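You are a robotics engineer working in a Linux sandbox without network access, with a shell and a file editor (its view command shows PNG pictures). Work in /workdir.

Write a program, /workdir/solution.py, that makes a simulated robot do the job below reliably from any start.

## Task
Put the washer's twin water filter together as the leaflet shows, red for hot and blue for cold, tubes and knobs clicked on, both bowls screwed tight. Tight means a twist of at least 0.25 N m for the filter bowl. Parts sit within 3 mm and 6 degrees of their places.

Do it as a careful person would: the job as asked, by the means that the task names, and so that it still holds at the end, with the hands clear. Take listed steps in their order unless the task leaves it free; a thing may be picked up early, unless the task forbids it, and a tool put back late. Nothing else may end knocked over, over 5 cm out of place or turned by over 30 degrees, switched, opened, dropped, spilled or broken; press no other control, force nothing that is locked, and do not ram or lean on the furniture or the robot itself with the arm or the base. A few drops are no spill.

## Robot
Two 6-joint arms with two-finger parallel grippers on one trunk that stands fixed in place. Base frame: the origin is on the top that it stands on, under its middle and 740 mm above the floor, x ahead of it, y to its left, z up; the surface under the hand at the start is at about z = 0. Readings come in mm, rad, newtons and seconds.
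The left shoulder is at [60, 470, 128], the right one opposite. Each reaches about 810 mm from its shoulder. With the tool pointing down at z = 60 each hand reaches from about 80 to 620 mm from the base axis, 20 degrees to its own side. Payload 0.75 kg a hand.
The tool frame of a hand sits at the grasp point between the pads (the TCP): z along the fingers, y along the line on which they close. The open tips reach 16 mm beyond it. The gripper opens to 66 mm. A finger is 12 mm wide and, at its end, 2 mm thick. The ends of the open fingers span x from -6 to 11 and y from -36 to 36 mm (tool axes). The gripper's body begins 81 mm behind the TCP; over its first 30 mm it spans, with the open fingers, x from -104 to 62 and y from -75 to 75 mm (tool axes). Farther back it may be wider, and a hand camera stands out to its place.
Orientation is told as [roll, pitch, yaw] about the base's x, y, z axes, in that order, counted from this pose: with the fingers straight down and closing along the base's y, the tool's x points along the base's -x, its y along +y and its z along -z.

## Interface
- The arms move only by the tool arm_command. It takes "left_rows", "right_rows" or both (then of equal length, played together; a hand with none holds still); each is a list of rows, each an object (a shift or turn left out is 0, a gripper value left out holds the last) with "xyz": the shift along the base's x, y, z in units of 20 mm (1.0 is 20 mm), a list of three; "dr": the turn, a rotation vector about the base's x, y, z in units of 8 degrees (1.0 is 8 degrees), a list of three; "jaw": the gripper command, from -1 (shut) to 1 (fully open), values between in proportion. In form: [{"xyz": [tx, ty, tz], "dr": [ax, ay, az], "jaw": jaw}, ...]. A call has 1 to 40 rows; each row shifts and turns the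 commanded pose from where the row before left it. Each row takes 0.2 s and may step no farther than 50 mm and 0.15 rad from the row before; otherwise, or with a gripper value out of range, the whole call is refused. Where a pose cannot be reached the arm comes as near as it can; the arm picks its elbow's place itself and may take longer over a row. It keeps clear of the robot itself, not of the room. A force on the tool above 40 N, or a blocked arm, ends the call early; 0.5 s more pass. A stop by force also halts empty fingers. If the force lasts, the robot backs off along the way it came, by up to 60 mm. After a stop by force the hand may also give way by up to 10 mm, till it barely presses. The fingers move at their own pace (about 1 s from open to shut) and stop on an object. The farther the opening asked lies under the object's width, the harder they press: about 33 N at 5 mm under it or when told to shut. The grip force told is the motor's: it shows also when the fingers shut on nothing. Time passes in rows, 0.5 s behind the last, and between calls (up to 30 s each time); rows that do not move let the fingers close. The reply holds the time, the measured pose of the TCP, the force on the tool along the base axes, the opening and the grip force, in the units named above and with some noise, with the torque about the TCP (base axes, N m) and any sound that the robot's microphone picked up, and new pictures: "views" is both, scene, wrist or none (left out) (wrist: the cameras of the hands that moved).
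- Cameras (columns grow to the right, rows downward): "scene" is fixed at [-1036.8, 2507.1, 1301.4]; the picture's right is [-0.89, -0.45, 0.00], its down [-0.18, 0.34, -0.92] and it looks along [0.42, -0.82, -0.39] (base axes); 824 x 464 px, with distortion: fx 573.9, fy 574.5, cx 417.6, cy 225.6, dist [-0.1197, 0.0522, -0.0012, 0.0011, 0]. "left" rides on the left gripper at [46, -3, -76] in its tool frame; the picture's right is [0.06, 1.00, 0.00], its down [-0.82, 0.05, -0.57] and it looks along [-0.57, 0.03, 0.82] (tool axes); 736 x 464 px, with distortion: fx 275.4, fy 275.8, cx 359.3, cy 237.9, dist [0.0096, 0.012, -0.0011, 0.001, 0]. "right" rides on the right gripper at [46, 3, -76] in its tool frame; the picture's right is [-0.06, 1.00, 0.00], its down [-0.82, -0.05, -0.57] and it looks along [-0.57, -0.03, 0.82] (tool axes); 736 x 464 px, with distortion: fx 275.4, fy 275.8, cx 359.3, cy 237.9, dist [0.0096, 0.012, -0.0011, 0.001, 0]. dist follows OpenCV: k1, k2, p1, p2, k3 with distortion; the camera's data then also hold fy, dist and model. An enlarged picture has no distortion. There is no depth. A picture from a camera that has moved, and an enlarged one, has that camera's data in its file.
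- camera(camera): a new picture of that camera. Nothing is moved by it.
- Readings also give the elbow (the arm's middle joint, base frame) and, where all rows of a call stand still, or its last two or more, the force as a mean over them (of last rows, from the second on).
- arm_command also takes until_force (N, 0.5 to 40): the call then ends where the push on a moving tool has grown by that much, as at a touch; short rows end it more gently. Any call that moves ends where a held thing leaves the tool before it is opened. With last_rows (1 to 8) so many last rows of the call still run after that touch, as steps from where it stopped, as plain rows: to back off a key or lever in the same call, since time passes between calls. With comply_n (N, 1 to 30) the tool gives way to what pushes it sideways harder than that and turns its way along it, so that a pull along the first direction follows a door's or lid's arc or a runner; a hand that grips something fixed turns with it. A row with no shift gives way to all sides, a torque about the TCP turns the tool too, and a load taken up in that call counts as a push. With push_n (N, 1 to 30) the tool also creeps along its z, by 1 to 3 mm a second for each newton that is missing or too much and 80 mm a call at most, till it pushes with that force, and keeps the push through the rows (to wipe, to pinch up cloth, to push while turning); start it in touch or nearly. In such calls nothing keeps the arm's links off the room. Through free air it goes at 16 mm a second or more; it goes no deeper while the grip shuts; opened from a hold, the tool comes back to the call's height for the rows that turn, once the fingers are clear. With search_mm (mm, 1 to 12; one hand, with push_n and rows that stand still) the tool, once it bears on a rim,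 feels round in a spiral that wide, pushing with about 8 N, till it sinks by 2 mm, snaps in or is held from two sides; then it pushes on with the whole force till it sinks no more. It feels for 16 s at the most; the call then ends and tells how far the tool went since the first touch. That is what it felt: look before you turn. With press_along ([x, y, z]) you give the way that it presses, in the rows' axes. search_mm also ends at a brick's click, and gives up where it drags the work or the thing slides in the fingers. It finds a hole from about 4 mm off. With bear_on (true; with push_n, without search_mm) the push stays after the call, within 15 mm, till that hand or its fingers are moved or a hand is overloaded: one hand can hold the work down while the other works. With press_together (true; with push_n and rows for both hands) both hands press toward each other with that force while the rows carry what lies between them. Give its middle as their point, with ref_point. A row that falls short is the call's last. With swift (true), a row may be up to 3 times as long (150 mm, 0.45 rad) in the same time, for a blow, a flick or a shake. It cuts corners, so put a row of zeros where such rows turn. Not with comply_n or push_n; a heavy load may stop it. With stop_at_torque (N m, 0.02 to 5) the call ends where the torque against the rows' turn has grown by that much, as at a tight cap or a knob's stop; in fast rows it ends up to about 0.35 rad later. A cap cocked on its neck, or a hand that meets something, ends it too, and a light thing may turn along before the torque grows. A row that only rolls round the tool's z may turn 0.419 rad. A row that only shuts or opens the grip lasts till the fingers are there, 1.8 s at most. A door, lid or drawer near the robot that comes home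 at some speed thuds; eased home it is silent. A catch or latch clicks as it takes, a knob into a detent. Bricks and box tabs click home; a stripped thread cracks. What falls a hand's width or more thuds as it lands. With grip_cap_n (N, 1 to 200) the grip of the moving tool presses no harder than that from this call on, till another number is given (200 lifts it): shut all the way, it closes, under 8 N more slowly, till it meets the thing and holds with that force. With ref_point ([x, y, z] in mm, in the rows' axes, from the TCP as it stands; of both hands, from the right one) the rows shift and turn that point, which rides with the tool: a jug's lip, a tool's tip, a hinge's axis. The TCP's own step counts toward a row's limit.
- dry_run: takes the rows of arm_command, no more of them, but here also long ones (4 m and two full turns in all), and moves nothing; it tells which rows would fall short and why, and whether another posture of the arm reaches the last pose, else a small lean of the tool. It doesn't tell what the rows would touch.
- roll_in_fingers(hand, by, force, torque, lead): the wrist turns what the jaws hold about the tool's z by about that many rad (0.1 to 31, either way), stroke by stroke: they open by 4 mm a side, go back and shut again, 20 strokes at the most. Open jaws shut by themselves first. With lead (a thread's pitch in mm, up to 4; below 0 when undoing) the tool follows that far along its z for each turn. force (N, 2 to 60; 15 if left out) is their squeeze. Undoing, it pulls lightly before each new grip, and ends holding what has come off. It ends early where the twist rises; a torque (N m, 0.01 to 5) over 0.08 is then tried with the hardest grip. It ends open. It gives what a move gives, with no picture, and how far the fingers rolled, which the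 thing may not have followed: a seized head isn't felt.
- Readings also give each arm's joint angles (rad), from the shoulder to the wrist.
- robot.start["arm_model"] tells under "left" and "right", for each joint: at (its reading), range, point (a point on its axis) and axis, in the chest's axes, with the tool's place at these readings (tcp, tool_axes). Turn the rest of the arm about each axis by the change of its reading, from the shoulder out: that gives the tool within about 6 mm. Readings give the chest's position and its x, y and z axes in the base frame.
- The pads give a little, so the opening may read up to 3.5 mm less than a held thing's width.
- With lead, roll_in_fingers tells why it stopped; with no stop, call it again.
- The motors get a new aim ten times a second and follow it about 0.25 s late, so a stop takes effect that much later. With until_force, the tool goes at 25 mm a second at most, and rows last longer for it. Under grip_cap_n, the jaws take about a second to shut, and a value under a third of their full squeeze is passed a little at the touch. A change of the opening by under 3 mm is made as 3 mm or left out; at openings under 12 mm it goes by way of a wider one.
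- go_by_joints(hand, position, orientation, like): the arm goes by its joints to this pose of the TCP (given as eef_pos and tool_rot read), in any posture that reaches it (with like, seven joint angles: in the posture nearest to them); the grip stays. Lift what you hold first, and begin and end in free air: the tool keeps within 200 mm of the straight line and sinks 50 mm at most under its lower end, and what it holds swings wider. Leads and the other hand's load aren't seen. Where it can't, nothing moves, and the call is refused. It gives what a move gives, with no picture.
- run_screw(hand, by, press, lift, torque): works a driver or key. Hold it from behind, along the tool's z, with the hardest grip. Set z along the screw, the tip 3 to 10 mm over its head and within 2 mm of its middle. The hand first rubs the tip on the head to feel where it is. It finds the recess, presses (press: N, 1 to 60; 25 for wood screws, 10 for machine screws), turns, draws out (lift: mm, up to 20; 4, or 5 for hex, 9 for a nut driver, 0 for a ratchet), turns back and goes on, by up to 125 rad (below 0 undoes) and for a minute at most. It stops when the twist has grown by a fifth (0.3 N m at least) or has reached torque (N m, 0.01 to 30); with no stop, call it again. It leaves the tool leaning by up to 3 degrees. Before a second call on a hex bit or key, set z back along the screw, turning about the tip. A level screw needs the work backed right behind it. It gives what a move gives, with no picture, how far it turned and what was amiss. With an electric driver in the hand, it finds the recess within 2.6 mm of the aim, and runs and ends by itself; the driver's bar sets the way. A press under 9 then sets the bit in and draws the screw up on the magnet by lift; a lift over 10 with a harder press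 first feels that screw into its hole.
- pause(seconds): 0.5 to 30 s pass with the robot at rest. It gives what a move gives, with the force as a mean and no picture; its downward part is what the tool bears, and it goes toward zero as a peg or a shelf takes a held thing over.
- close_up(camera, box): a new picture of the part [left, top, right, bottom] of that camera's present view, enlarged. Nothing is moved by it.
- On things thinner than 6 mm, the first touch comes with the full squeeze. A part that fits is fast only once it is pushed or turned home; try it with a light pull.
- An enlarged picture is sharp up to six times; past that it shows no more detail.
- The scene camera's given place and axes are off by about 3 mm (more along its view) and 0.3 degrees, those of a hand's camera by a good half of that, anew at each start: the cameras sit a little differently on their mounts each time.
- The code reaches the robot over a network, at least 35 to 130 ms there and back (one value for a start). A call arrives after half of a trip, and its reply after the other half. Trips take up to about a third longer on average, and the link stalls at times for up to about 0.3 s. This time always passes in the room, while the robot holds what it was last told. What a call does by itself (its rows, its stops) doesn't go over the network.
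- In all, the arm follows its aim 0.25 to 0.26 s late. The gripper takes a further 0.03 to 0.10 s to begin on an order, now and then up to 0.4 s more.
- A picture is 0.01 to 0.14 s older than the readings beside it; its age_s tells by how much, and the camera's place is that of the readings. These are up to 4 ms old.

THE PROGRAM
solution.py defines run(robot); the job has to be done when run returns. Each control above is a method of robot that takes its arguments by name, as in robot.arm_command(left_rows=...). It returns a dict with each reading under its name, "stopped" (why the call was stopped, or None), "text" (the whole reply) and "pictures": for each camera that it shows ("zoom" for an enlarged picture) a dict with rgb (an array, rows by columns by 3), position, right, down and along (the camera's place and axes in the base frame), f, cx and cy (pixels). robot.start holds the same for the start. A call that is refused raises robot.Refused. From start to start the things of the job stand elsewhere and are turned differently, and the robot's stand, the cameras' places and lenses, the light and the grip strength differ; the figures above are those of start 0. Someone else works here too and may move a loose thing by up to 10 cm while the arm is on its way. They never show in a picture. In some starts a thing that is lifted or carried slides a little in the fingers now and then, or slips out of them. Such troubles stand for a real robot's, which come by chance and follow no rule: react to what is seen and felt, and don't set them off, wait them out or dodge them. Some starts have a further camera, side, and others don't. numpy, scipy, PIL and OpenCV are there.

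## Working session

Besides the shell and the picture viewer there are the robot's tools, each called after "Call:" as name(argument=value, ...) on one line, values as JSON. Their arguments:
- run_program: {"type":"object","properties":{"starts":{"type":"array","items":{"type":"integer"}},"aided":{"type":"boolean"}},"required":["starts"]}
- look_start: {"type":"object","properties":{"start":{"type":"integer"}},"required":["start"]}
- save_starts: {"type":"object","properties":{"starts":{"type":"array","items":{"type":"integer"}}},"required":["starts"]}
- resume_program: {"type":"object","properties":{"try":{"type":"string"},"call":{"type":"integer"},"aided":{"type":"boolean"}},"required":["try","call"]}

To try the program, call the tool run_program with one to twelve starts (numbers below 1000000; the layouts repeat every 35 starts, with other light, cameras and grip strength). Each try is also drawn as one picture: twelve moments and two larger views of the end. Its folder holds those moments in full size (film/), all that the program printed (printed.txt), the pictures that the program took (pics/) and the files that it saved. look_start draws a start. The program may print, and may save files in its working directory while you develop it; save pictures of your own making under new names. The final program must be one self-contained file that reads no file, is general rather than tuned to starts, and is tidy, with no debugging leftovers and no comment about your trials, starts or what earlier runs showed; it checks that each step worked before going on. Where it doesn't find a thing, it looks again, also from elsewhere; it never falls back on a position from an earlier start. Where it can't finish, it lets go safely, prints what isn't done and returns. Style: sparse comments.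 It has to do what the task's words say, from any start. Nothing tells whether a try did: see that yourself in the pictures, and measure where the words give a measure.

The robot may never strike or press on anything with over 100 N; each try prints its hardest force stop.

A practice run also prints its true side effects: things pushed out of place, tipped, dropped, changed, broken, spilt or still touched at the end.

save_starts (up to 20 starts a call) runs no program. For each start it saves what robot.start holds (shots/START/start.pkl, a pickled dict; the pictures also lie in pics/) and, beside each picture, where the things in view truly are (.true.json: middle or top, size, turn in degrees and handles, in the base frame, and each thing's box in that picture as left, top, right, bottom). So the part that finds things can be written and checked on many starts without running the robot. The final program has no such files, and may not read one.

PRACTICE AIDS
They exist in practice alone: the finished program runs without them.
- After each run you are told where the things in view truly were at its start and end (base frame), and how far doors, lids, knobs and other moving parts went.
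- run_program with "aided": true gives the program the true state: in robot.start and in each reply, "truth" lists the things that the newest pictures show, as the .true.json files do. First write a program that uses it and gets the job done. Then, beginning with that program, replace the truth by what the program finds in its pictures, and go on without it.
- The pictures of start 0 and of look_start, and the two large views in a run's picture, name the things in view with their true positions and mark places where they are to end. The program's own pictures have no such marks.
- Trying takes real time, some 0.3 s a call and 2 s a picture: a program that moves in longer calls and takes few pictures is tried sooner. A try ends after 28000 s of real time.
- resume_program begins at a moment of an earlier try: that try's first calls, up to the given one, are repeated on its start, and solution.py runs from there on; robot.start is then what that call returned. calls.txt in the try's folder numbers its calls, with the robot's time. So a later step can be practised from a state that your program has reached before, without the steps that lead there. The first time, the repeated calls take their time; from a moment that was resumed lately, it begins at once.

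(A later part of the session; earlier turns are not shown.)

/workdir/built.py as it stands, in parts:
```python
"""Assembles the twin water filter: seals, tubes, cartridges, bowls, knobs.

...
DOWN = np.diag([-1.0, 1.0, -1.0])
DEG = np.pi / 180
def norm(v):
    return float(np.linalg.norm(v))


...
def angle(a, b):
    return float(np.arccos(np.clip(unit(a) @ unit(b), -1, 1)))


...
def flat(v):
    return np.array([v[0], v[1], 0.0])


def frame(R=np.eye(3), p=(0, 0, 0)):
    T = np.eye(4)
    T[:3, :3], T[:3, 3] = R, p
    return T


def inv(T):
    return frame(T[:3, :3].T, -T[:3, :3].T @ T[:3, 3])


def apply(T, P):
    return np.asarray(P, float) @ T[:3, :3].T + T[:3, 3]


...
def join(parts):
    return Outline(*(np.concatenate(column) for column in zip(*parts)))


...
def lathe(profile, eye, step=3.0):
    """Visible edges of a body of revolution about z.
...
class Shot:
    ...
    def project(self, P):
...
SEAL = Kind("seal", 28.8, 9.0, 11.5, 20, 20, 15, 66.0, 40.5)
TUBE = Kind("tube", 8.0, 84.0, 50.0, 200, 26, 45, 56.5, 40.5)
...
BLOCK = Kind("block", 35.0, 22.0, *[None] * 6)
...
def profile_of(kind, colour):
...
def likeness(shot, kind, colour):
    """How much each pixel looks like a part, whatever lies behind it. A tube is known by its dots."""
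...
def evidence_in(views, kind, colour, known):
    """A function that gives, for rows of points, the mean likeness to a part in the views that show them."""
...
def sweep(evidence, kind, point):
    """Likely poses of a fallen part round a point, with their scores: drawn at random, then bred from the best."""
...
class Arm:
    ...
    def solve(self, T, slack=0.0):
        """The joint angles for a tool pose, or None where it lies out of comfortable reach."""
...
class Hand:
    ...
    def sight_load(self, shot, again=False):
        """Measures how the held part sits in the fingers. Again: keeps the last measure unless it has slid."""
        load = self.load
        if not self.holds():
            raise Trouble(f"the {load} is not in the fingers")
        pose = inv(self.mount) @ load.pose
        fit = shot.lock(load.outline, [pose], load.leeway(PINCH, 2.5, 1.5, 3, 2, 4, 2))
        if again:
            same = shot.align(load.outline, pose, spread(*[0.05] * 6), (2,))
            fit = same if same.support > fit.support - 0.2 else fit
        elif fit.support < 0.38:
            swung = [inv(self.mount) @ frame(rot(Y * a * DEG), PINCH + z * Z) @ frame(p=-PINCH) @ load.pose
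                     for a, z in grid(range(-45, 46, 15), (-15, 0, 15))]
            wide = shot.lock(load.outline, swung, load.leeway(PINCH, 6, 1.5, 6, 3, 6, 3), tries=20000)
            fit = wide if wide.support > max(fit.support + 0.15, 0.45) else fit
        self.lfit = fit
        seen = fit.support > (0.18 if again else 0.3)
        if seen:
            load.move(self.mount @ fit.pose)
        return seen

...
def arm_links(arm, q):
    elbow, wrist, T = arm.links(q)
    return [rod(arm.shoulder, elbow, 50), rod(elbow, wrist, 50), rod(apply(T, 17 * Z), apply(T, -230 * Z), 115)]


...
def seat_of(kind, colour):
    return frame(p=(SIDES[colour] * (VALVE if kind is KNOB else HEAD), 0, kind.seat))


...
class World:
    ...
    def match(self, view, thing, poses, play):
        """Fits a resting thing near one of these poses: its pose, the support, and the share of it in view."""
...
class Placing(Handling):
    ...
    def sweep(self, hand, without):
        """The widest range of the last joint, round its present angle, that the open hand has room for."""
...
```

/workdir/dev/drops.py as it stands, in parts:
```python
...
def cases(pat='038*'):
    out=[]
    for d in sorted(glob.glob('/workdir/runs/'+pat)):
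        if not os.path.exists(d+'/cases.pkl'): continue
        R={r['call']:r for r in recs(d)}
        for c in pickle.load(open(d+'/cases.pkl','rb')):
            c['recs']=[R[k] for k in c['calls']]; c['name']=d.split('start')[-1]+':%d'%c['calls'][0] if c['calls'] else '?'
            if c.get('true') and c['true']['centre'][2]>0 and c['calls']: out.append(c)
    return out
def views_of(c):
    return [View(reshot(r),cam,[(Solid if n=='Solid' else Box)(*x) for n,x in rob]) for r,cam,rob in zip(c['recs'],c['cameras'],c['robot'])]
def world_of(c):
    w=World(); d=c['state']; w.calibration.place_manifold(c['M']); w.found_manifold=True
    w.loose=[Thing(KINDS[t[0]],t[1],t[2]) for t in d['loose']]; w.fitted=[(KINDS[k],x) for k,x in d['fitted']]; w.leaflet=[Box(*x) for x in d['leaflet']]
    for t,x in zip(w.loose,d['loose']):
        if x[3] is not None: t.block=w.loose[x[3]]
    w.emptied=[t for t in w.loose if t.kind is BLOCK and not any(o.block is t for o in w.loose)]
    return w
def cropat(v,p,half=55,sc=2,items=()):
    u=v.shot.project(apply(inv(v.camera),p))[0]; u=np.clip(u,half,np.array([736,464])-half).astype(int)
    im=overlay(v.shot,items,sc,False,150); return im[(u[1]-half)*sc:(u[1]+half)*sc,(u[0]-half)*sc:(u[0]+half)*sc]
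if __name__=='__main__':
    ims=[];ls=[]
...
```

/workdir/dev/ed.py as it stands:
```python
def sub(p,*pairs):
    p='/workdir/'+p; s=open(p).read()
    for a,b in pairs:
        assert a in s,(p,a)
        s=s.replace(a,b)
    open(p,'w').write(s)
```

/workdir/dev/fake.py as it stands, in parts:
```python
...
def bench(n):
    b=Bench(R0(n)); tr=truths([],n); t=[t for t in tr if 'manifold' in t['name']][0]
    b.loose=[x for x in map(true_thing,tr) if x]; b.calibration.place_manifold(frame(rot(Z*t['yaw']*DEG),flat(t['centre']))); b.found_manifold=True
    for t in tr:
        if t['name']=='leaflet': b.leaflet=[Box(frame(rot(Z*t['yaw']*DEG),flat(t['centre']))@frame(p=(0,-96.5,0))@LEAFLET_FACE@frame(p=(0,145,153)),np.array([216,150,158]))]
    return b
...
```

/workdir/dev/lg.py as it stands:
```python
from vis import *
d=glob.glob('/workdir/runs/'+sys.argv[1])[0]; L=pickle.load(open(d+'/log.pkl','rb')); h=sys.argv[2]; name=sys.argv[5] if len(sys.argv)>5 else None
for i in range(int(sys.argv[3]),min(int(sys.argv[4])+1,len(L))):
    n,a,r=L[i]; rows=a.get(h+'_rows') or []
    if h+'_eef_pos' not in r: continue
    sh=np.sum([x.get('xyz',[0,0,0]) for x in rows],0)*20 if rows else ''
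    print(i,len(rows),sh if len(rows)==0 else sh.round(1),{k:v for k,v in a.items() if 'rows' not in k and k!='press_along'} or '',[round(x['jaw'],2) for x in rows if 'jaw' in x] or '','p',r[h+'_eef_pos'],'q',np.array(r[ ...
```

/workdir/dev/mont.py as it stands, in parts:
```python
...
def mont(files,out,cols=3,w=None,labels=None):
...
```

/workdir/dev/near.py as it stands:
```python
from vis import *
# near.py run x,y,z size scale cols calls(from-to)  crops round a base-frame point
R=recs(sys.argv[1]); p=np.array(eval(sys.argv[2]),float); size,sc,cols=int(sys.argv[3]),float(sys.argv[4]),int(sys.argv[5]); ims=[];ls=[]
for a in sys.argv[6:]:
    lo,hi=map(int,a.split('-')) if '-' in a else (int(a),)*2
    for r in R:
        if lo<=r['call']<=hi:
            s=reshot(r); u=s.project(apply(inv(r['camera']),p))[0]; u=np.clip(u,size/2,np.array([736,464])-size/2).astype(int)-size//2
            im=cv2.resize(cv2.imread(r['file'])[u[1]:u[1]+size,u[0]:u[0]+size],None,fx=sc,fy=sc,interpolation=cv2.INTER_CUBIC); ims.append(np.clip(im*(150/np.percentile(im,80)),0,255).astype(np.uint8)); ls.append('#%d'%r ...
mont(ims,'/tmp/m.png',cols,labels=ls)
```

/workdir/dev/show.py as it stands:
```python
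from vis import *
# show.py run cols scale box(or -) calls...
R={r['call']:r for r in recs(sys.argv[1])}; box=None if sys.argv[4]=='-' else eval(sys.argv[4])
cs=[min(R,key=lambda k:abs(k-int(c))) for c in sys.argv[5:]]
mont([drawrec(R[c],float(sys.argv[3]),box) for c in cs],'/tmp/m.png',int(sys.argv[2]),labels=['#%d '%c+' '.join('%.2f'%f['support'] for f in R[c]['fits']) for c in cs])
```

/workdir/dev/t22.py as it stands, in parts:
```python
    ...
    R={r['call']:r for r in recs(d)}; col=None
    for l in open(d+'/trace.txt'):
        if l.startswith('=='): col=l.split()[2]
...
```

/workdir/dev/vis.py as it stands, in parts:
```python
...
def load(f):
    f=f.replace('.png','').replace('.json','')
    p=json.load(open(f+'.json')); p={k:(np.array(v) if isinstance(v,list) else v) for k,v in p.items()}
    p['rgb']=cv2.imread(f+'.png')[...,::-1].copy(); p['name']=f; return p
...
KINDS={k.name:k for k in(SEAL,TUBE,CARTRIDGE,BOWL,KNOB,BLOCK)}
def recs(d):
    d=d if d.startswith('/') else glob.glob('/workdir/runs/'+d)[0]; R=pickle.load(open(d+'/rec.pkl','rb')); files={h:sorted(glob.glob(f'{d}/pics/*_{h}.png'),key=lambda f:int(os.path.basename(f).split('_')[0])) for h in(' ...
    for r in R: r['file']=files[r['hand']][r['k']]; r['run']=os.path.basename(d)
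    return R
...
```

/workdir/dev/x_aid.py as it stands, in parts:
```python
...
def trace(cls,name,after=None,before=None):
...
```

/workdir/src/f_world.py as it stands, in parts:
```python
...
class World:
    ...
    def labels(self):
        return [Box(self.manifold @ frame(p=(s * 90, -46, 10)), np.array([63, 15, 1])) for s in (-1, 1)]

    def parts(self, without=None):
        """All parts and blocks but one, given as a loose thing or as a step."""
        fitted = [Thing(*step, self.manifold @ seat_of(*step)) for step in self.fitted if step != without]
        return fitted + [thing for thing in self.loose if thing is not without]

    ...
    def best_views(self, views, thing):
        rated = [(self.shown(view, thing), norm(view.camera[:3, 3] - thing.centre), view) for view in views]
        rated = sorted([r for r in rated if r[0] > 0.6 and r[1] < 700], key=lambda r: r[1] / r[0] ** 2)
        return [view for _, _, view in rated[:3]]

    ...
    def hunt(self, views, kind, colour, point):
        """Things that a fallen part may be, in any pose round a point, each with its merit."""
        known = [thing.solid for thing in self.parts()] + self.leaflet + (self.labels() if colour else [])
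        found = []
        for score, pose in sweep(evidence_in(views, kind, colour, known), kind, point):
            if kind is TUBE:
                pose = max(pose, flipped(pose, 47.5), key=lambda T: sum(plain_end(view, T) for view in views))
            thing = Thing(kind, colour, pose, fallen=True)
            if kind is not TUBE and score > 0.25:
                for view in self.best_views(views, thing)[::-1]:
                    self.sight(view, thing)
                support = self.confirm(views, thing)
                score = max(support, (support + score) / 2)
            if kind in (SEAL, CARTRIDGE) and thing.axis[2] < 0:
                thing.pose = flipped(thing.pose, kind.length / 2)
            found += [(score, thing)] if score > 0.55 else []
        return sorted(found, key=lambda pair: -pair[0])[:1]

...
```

View /tmp/m.png

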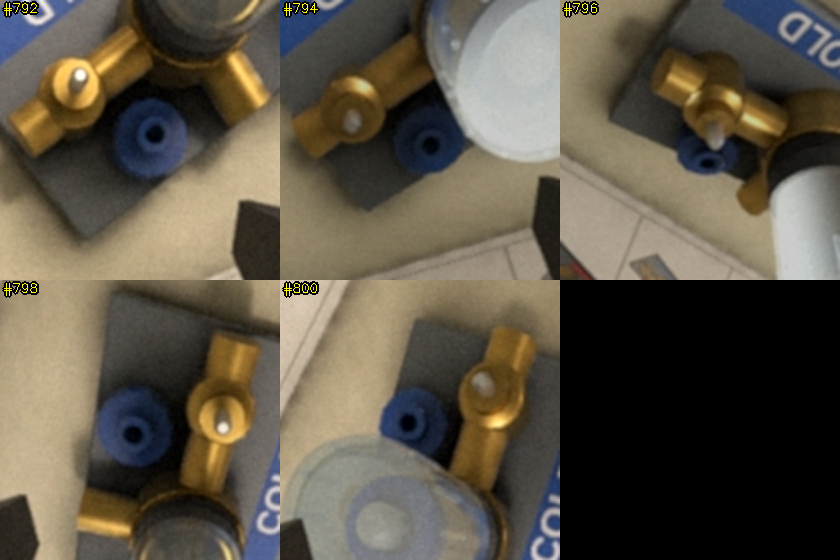

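```bash
cd /workdir/dev && cat t25.py && cat >> drops.py <<'EOF'
EOF
cat > drops2.py <<'EOF'
from drops import *
import re,fake
_B=fake.bench(1)
def cases2(pats=('039*','04*'),every=False):
    """hunts of real jobs, rebuilt from their traces"""
    out=[]
    for d in sorted(sum((glob.glob('/workdir/runs/'+p) for p in pats),[])):
        T=open(d+'/trace.txt').read().split('\n'); R=None; seen=[]
        cks=sorted(int(f.split('ck')[-1][:-4]) for f in glob.glob(d+'/ck*.pkl'))
        for i,l in enumerate(T):
            m=re.match(r' update #(\d+) ([345]) ',l)
            if not m: continue
            j=max(k for k in range(i) if T[k].startswith(('==','!!','RECOVER',' update')))
            if not every and not T[j].startswith('RECOVER'): continue
            why=[x for x in T[:i] if x.startswith('!!')][-1]
            if not('drop' in why or 'left the tool' in why or 'not in the f' in why): continue
            _,kind,col=[x for x in T[:i] if x.startswith('==')][-1].split()[:3]; call=int(m[1]); R=R or recs(d)
            rs=[r for r in R if r['call']<=call][-int(m[2]):]; st=pickle.load(open(d+'/ck%d.pkl'%min(c for c in cks if c>=call),'rb'))
            st0=pickle.load(open(d+'/ck%d.pkl'%max(c for c in cks if c<call),'rb')); col=col if kind in('cartridge','knob') else None
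            pk=[x for x in T[:i] if x.startswith('PICK')][-1]; p=np.array(re.search(r'\[([^\]]*)\]',pk)[1].split(),float)
            loose=[t for t in st0['loose']]; mine=[k for k,t in enumerate(loose) if t[0]==kind and t[1]==col and norm(t[2][:2,3]-p[:2])<60]
            st0['loose']=[(t[0],t[1],t[2],None if t[3] is None else t[3]-sum(k<t[3] for k in mine[:1])) for k,t in enumerate(loose) if k not in mine[:1]]
            M=rs[-1]['manifold']; others=[apply(t[2],Z*KINDS[kind].length/2) for t in st0['loose'] if t[0]==kind and t[1]==col]+[apply(M@seat_of(KINDS[k],c),Z*KINDS[k].length/2) for k,c in st0['fitted'] if k==kind]
            ts=[t for r in [r for r in R if r['call']>=rs[0]['call']][:12] for t in r['truth'] or [] if t['name'].endswith(kind) and (col or '') in t['name'] and all(norm(o-t['centre'])>20 for o in others)]
            if not ts or ts[0]['centre'][2]<0 or any(norm(np.subtract(ts[0]['centre'],s))<5 for s in seen): continue
            seen.append(ts[0]['centre']); h=_B.hands[rs[0]['hand']=='left']; q=h.arm.solve(frame(DOWN,h.arm.shoulder+[240,0,170]))
            rob=[(type(x).__name__,tuple(x)) for x in _B.stand+arm_links(h.arm,q)]
            focus=np.mean([flat(apply(r['tool'],[-30,0,230])) for r in rs],0)
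            out.append(dict(kind=kind,colour=col,focus=focus,state=st0,calls=[r['call'] for r in rs],recs=rs,robot=[rob]*len(rs),cameras=[r['camera'] for r in rs],M=M,true=ts[0],name=d.split('start')[-1]+':%d'%rs[0]['call']))
    return out
def allcases():
    f='/tmp/cases_%d.pkl'%len(glob.glob('/workdir/runs/*'))
    if not os.path.exists(f): pickle.dump(cases('038*')+cases2(),open(f,'wb'))
    return pickle.load(open(f,'rb'))
if __name__=='__main__':
    for c in allcases(): print(c['name'],c['kind'][:4],len(c['recs']),np.array(c['true']['centre'],int),int(c['true']['tilt']),'d%d'%norm(flat(c['true']['centre']-c['focus'])),end=' | ')
EOF
python3 drops2.py
```

```text
from drops import *
import time
ims=[];ls=[]
for c in cases(sys.argv[1]):
    if c['kind'] not in sys.argv[3:]: continue
    w=world_of(c); V=views_of(c); kind=KINDS[c['kind']]; tc=np.array(c['true']['centre'],float); t0=time.time()
    F=w.hunt(V,kind,c['colour'],c['focus'])
    print(c['name'],c['kind'][:2],'z%d/%d d%d'%(tc[2],c['true']['tilt'],norm((tc-c['focus'])[:2])),' '.join('%.2f: %s/%d'%(s,(t.centre-tc).round(),angle(t.axis,Z)/DEG) for s,t in F),'%.0fs'%(time.time()-t0),flush=True)
    th=F[0][1] if F else None; v=(w.best_views(V,th) or V)[0] if F else V[1]
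    ims.append(cropat(v,tc,50,2,[(lambda eye:lathe(profile_of(kind,c['colour']),eye,2),inv(v.camera)@th.pose)] if F else [])); ls.append(c['name'])
mont(ims,sys.argv[2],9,labels=ls)
1:52 seal 3 [226 230   5] 0 d4 | 1:70 seal 3 [243 109  55] 37 d2 | 1:107 tube 3 [429  88   8] 90 d151 | 1:139 tube 3 [317  42  14] 100 d65 | 1:158 cart 3 [94 26 19] 90 d165 | 1:176 cart 3 [280  29  44] 0 d3 | 1:193 bowl 3 [511 327  28] 90 d317 | 1:210 bowl 3 [ 451 -128   28] 90 d185 | 1:230 knob 3 [ 304 -168   11] 0 d7 | 14:56 seal 3 [214 120  24] 45 d6 | 14:77 seal 3 [ 205 -142   10] 11 d9 | 14:99 seal 3 [214 120  24] 45 d145 | 14:119 tube 3 [197  31  18] 90 d47 | 14:137 tube 3 [ 121 -145    8] 90 d150 | 14:154 cart 3 [220 -12  74] 0 d10 | 14:189 bowl 3 [254  80  40] 108 d39 | 14:207 bowl 3 [254  80  40] 108 d178 | 14:225 knob 3 [193 141  28] 84 d67 | 14:243 knob 3 [ 37 -52  11] 180 d155 | 20:55 seal 3 [299  49  15] 0 d5 | 20:75 seal 3 [196  10  33] 42 d10 | 20:95 tube 3 [294   4  15] 101 d53 | 20:114 tube 3 [152 221   8] 90 d152 | 20:147 cart 3 [ 266 -130   19] 90 d65 | 20:167 cart 3 [224 124  29] 90 d65 | 20:199 bowl 3 [528 119  28] 90 d201 | 20:236 knob 3 [373 116  11] 0 d120 | 3:52 seal 3 [282 -39  15] 0 d15 | 3:72 seal 3 [230  59  39] 90 d25 | 3:89 tube 3 [301  88  52] 0 d10 | 3:108 tube 3 [188 -30  14] 99 d70 | 3:125 cart 3 [ 193 -351   19] 90 d177 | 3:142 cart 3 [344 149  19] 90 d75 | 3:160 bowl 3 [417   4  28] 90 d17 | 3:178 bowl 3 [511 -68  28] 90 d209 | 3:195 knob 3 [193 366  11] 0 d11 | 3:214 knob 3 [374  45  18] 84 d78 | 37:53 seal 3 [204 -11  15] 0 d16 | 37:74 seal 3 [252  24  24] 21 d11 | 37:93 tube 3 [ 279 -199    8] 90 d19 | 37:129 tube 3 [312 151  18] 91 d53 | 37:147 cart 3 [349  35  19] 90 d56 | 37:166 cart 3 [247  35  57] 46 d45 | 37:183 bowl 3 [ 402 -159   28] 90 d132 | 37:203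 bowl 3 [263  73  89] 90 d30 | 37:222 knob 3 [217 152  21] 180 d60 | 37:240 knob 3 [ 250 -166   11] 0 d9 | 4:68 seal 3 [250 -68  15] 0 d37 | 4:85 tube 3 [373  23  15] 102 d65 | 4:104 tube 3 [370  42  16] 103 d67 | 4:120 cart 3 [179  36  18] 90 d86 | 4:137 cart 3 [350  20  37] 75 d50 | 4:155 bowl 3 [435 -31  28] 90 d56 | 4:175 bowl 3 [ 473 -128   28] 90 d47 | 4:195 knob 3 [128 135  11] 180 d157 | 4:213 knob 3 [ 454 -319   11] 180 d152 | 5:52 seal 3 [217  76  36] 54 d13 | 5:74 seal 3 [238 -45  32] 40 d8 | 5:94 tube 3 [324 -33   8] 90 d50 | 5:110 tube 3 [286 -26  15] 80 d69 | 5:127 tube 3 [228 126  17] 105 d60 | 5:146 cart 3 [ 309 -256   18] 90 d205 | 5:182 bowl 3 [507 -60  28] 90 d253 | 5:200 bowl 3 [ 296 -350   28] 90 d242 | 5:218 knob 3 [303 245  11] 0 d5 | 5:236 knob 3 [ 325 -260   11] 180 d137 | 6:57 seal 3 [254 -35  15] 0 d22 | 6:76 seal 3 [ 356 -135    5] 0 d13 | 6:96 seal 3 [ 359 -144    5] 0 d6 | 6:115 seal 3 [ 410 -188    5] 0 d199 | 6:133 tube 3 [313 128   8] 90 d53 | 6:152 tube 3 [ 318 -116   52] 0 d1 | 6:169 cart 3 [ 360 -143   19] 90 d83 | 6:187 cart 3 [174 104  19] 90 d85 | 6:205 bowl 3 [494 -83  28] 90 d203 | 6:223 knob 3 [423 260  11] 180 d61 | 6:243 knob 3 [359 -54  18] 84 d62 | 105:62 seal 5 [390 254  50] 179 d45 | 105:108 seal 5 [275  86  50] 170 d21 | 105:199 seal 5 [209 -84  13] 162 d30 | 144:367 bowl 5 [466  60  28] 90 d58 | 144:411 bowl 5 [292 304  46] 0 d8 | 144:497 bowl 5 [ 482 -247   28] 90 d80 | 93:369 bowl 5 [534 419  28] 90 d39 | 201:164 tube 5 [256  45  89] 21 d17 | 201:398 cart 5 [ 409 -331   34] 0 d11 | 201:792 knob 5 [329 -92  21] 180 d38 | 207:63 seal 5 [227 -48  59] 31 d14 | 207:141 seal 5 [230 -44 138] 1 d20 | 207:261 tube 5 [232 -47  83] 0 d1 | 213:271 cart 5 [ 220 -340   19] 90 d60 | 213:383 cart 5 [178 609  19] 90 d277 | 219:203 cart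 5 [212  53  19] 90 d70 | 219:357 bowl 5 [355 371  28] 90 d71 | 219:588 knob 5 [257 301  11] 180 d68 | 225:167 tube 5 [279 157  18] 91 d37 | 225:199 tube 5 [382 273   8] 90 d70 | 225:342 cart 5 [375 226  19] 90 d215 | 231:224 tube 5 [ 405 -208   30] 90 d32 | 237:64 seal 5 [ 284 -214   59] 34 d17 | 237:225 tube 5 [ 287 -204   83] 0 d5 | 237:513 tube 5 [ 43 128   8] 90 d160 | 243:181 tube 5 [ 307 -139    8] 90 d44 | 243:211 tube 5 [ 407 -201    8] 90 d20 | 243:344 cart 5 [263 -91  44] 0 d14 | 243:439 bowl 5 [393 212  28] 90 d49 | 243:707 knob 5 [335 350  11] 0 d163 | 
```

```bash
cd /workdir/dev && python3 - <<'EOF'
from ed import sub
sub('/workdir/src/f_world.py',('''        known = [thing.solid for thing in self.parts()] + self.leaflet + (self.labels() if colour else [])
        found = []
''','''        known = [thing.solid for thing in self.parts() if thing.kind is kind or thing.kind not in (BLOCK, SEAL)]
        known, found = known + self.leaflet + (self.labels() if colour else []), []
'''))
EOF
cat > t25.py <<'EOF'
from drops2 import *
import time
ims=[];ls=[]
for c in allcases():
    if c['kind'] not in sys.argv[3:] or (sys.argv[1]!='-' and not re.search(sys.argv[1],c['name']+'/%d'%len(c['recs']))): continue
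    w=world_of(c); V=views_of(c); kind=KINDS[c['kind']]; tc=np.array(c['true']['centre'],float); t0=time.time()
    F=w.hunt(V,kind,c['colour'],c['focus'])
    print(c['name'],c['kind'][:2],len(V),'z%d/%d d%d'%(tc[2],c['true']['tilt'],norm((tc-c['focus'])[:2])),' '.join('%.2f: %s/%d'%(s,(t.centre-tc).round(),angle(t.axis,Z)/DEG) for s,t in F),'%.0fs'%(time.time()-t0),flush=True)
    th=F[0][1] if F else None; v=(w.best_views(V,th) or V)[0] if F else V[1]
    ims.append(cropat(v,tc,50,2,[(lambda eye:lathe(profile_of(kind,c['colour']),eye,2),inv(v.camera)@th.pose)] if F else [])); ls.append(c['name'])
mont(ims,sys.argv[2],8,labels=ls)
EOF
python3 t25.py - /tmp/m.png tube
```

```text
1:107 tu 3 z8/90 d151 0.58: [ 3. -6. 14.]/74 2s
1:139 tu 3 z14/100 d65 0.77: [12. -4.  1.]/93 1s
14:119 tu 3 z18/90 d47 0.69: [-13.   1.   6.]/94 1s
14:137 tu 3 z8/90 d150  1s
20:95 tu 3 z15/101 d53 0.76: [ 3. -7. -5.]/94 1s
20:114 tu 3 z8/90 d152 0.56: [-2. -5.  3.]/75 1s
3:89 tu 3 z52/0 d10  1s
3:108 tu 3 z14/99 d70 0.76: [-8.  1.  6.]/97 1s
37:93 tu 3 z8/90 d19 0.71: [7. 3. 7.]/96 1s
37:129 tu 3 z18/91 d53 0.73: [ 2. -2.  8.]/85 1s
4:85 tu 3 z15/102 d65  1s
4:104 tu 3 z16/103 d67 0.57: [-0.  7. 12.]/117 1s
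5:94 tu 3 z8/90 d50 0.80: [10.  2.  1.]/84 1s
5:110 tu 3 z15/80 d69 0.72: [ 6.  7. 11.]/81 1s
5:127 tu 3 z17/105 d60 0.66: [ 2. 11.  4.]/101 1s
6:133 tu 3 z8/90 d53 0.74: [-2.  2. -3.]/88 1s
6:152 tu 3 z52/0 d1  1s
201:164 tu 5 z89/21 d17 0.55: [ 5.  7. -3.]/8 2s
207:261 tu 5 z83/0 d1 0.62: [4. 6. 3.]/23 2s
225:167 tu 5 z18/91 d37 0.69: [ 6. 13.  7.]/93 2s
225:199 tu 5 z8/90 d70 0.73: [5. 1. 2.]/87 2s
231:224 tu 5 z30/90 d32 0.61: [-14.  10.   7.]/158 2s
237:225 tu 5 z83/0 d5  2s
237:513 tu 5 z8/90 d160  2s
243:181 tu 5 z8/90 d44 0.68: [-1. 15.  2.]/89 2s
243:211 tu 5 z8/90 d20 0.74: [ 3. 10.  5.]/86 2sTraceback (most recent call last):
  File "<stdin>", line 2, in <module>
  File "/workdir/dev/ed.py", line 2, in sub
    p='/workdir/'+p; s=open(p).read()
                       ~~~~^^^
FileNotFoundError: [Errno 2] No such file or directory: '/workdir//workdir/src/f_world.py'
```

View /tmp/m.png

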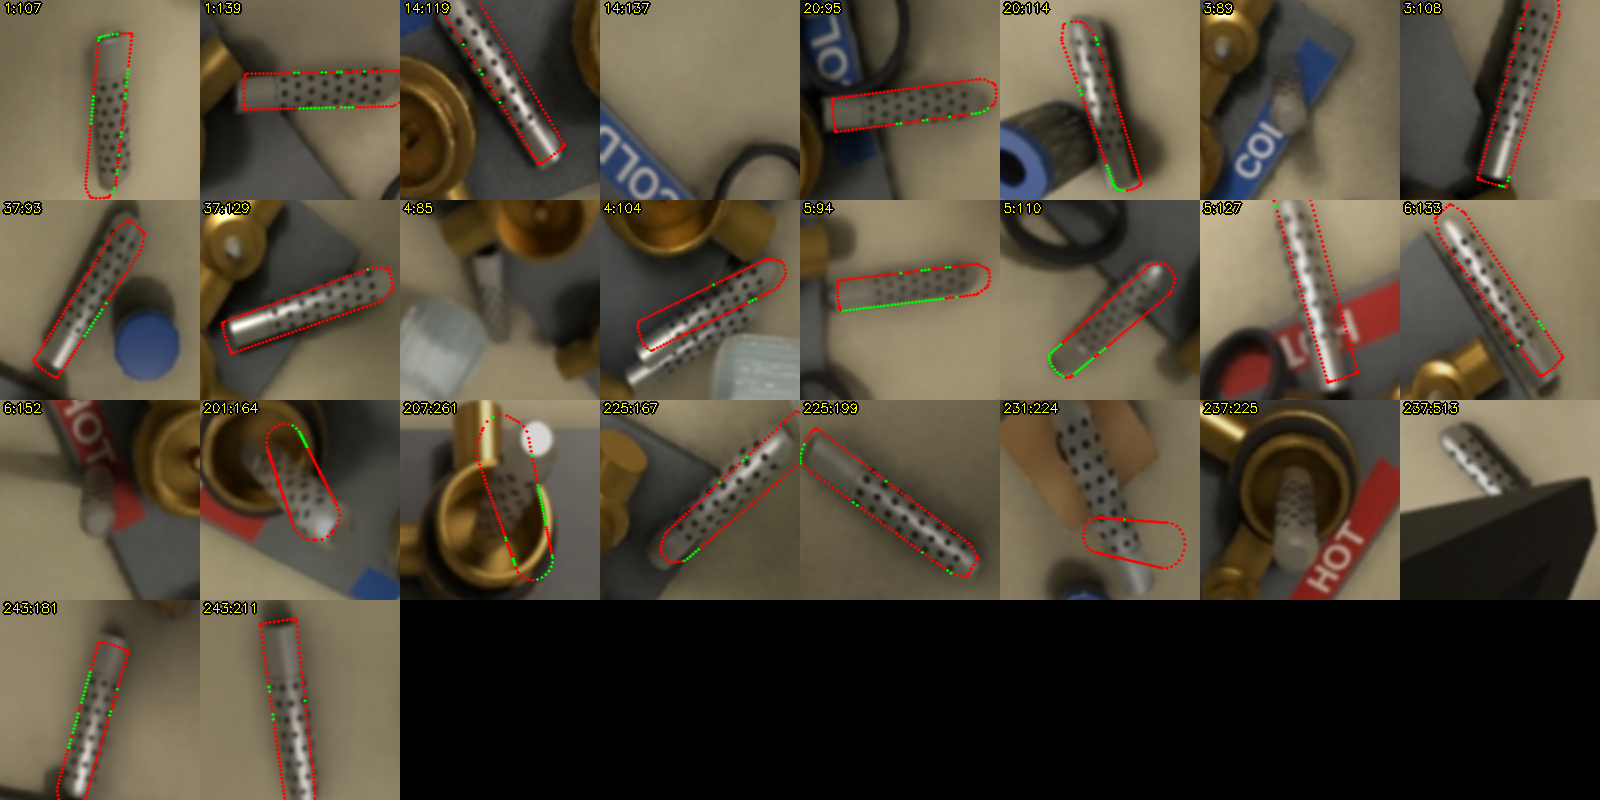

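```bash
cd /workdir/dev && python3 - <<'EOF'
from ed import sub
sub('src/f_world.py',('''        known = [thing.solid for thing in self.parts()] + self.leaflet + (self.labels() if colour else [])
        found = []
''','''        known = [thing.solid for thing in self.parts() if thing.kind is kind or thing.kind not in (BLOCK, SEAL)]
        known, found = known + self.leaflet + (self.labels() if colour else []), []
'''))
EOF
cat > t28.py <<'EOF'
from drops2 import *
ims=[];ls=[]
for c in allcases():
    if c['kind']!='tube' or not re.search(sys.argv[1],c['name']): continue
    w=world_of(c); V=views_of(c); tc=np.array(c['true']['centre'],float)
    known=[t.solid for t in w.parts() if t.kind not in (BLOCK,SEAL)]+w.leaflet
    F=sweep(evidence_in(V,TUBE,None,known),TUBE,c['focus'])
    print(c['name'],len(V),'z%d/%d'%(tc[2],c['true']['tilt']),' '.join('%.2f:%s/%d'%(s,(apply(T,42*Z)-tc).round().astype(int),angle(T[:3,2],Z)/DEG) for s,T in F[:4]))
    if len(V)==5:
      for v in V:
        u=np.clip(v.shot.project(apply(inv(v.camera),tc))[0],50,np.array([736,464])-50).astype(int); L=likeness(v.shot,TUBE,None)
        a=cropat(v,tc,50,1); b=cv2.cvtColor(np.uint8(255*L[u[1]-50:u[1]+50,u[0]-50:u[0]+50]),cv2.COLOR_GRAY2BGR); ims.append(cv2.resize(np.hstack([a,b]),None,fx=1.5,fy=1.5)); ls.append(c['name'])
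mont(ims,'/tmp/m.png',5,labels=ls)
EOF
python3 t28.py '^(3:89|6:152|4:85|201|207|231|237|243:181)'
```

```text
3:89 3 z52/0 0.36:[-98 -50  -9]/32 0.36:[-96 -46  -3]/147 0.29:[ -28 -263   21]/142 0.28:[ -34 -197   69]/42
4:85 3 z15/102 0.47:[10  8  5]/83 0.47:[ 5 -2  6]/96 0.44:[-59 149  23]/61 0.44:[-59 143  26]/120
6:152 3 z52/0 0.31:[  7  -1 -14]/160 0.29:[  6  -3 -13]/29 0.28:[ 98 252   0]/122 0.26:[ 14  11 -32]/89
201:164 5 z89/21 0.64:[ 2  8 11]/159 0.63:[ 0 11  0]/20 0.50:[ 2  6 -2]/57 0.48:[ 2  3 -9]/145
207:261 5 z83/0 0.57:[ 0  2 -6]/4 0.57:[0 1 6]/175 0.42:[1 2 8]/32 0.41:[ 5  8 16]/146
231:224 5 z30/90 0.72:[-7  0  6]/90 0.71:[ 1 -8  5]/87 0.57:[ 1 -6  7]/122 0.56:[-4  3  6]/58
237:225 5 z83/0 0.56:[ 3 -3 -8]/3 0.56:[ 3 -4  3]/173 0.42:[ 5 -6 12]/24 0.42:[ 9 -7 23]/161
237:513 5 z8/90 0.51:[ 247 -327   86]/13 0.51:[ 247 -325   96]/166 0.51:[ 255 -345   81]/13 0.50:[ 246 -324   88]/39
243:181 5 z8/90 0.68:[-5  7  6]/89 0.67:[-6 18  7]/97 0.53:[-2  7 26]/145 0.50:[-4 15 17]/122
```

View /tmp/m.png

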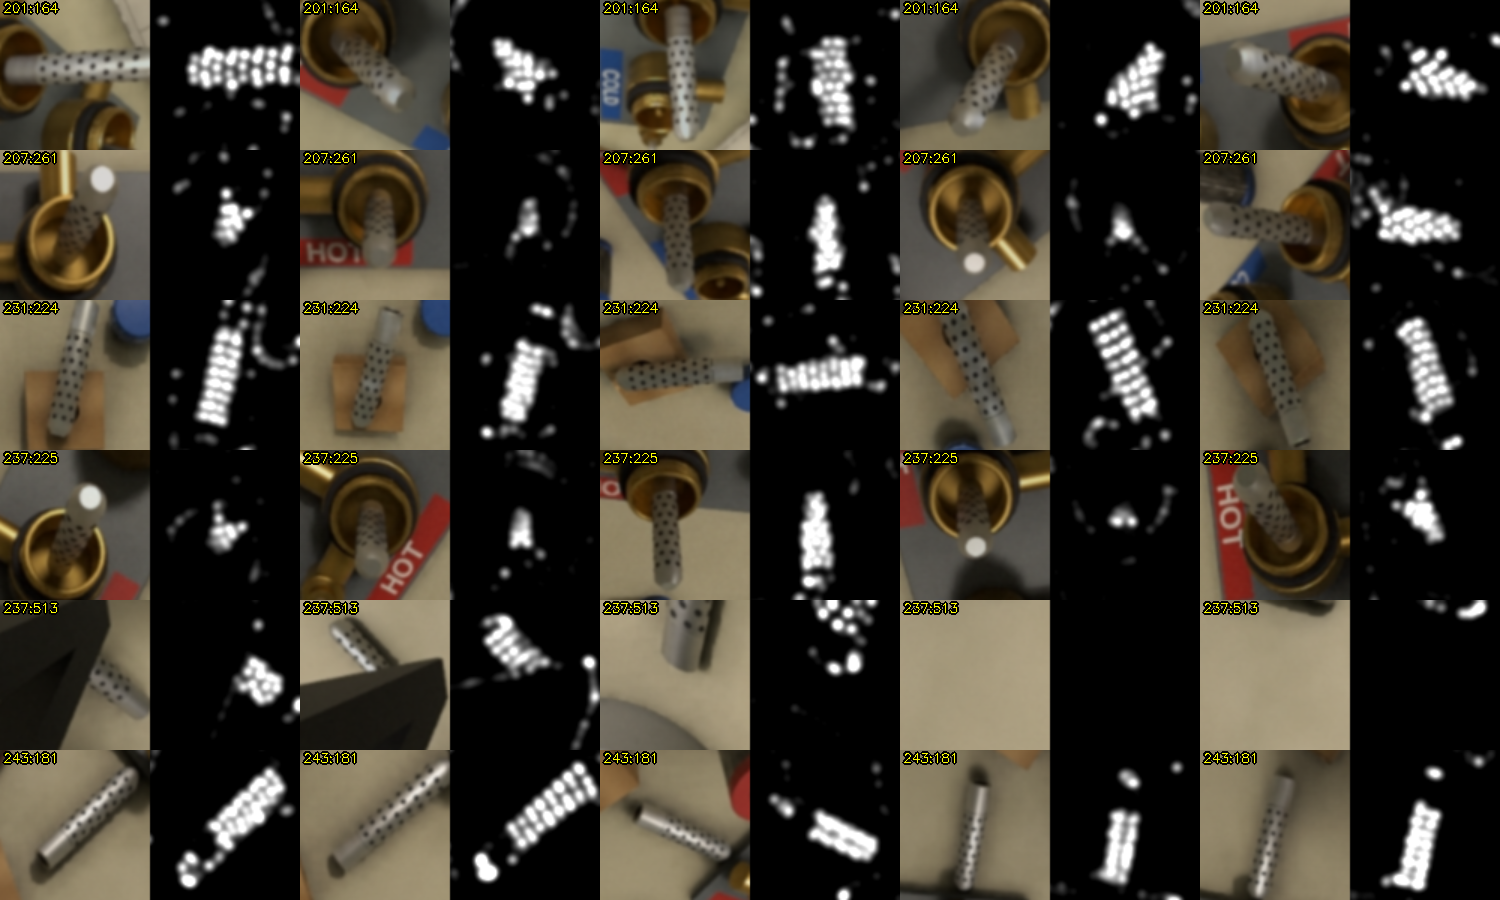

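```bash
cd /workdir/dev && python3 lg.py 040_start207 right 84 95 seal | cut -c1-230; python3 near.py 040_start207 229,-47,62 200 1.5 4 78-94 125-132; cp /tmp/m.png /tmp/m1.png; python3 show.py 040_start201 2 1.6 '(120,60,620,440)' 578 580 595 597
```

```text
84 6 [ 20.2   6.1 -18.8]   p [251.8, -41.9, 96.7] q [ 1.15  0.45  1.38  0.    1.34 -0.76] F [-4.0, -6.7, 0.2] w 22.2  
85 1 [ 1.5 -1.6  1. ]   p [253.9, -41.7, 97.3] q [ 1.15  0.45  1.38 -0.01  1.33 -0.76] F [-3.6, -6.7, -0.7] w 22.2  
86 1 [-1.8  0.8  0.5]   p [253.3, -41.0, 97.9] q [ 1.15  0.45  1.37 -0.    1.34 -0.76] F [-2.8, -6.8, -1.5] w 22.2  
87 1 [0 0 0] {'views': 'wrist'}  p [253.3, -40.9, 98.0] q [ 1.15  0.45  1.37 -0.    1.34 -0.76] F [-3.2, -6.7, 0.4] w 22.2  [([163, 232, 5], 0), ([227, -48, 59], 31)]
88 3 [ -0.6  -2.  -14.3]   p [253.0, -40.4, 88.5] q [ 1.15  0.46  1.39  0.    1.31 -0.76] F [0.4, 1.0, 2.7] w 22.2  
89 1 [ 1.3 -1.3 -1.3]   p [254.2, -40.7, 86.7] q [ 1.15  0.46  1.4  -0.    1.3  -0.75] F [1.0, 0.5, 1.8] w 22.2  
90 1 [-0.6  2.3  4. ]   p [253.7, -41.9, 86.2] q [ 1.15  0.46  1.39  0.    1.31 -0.75] F [-3.8, -7.1, -0.8] w 22.2  
91 1 [0.1 0.4 1.5]   p [253.4, -41.5, 86.7] q [ 1.15  0.46  1.39  0.    1.32 -0.75] F [-3.6, -7.2, -0.4] w 22.2  
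92 1 [-0.5  0.6  0.7]   p [253.4, -41.5, 86.9] q [ 1.15  0.46  1.39  0.    1.32 -0.75] F [-2.1, -5.6, -0.6] w 22.2  
93 1 [0 0 0] {'grip_cap_n': 20} [-1.0] p [253.3, -39.8, 89.7] q [ 1.15  0.46  1.38  0.01  1.32 -0.75] F [-1.0, 0.2, 2.4] w 0.0  
94 1 [0 0 0] {'grip_cap_n': 200} [-0.39] p [253.5, -39.9, 89.6] q [ 1.15  0.46  1.38  0.01  1.32 -0.75] F [-1.9, -3.8, 0.6] w 20.0  
95 1 [0 0 0] {'views': 'wrist'}  p [253.5, -39.9, 89.5] q [ 1.15  0.46  1.38  0.01  1.32 -0.75] F [-1.9, -3.4, 0.2] w 20.0  [([163, 232, 5], 0), ([229, -47, 58], 26)]
```

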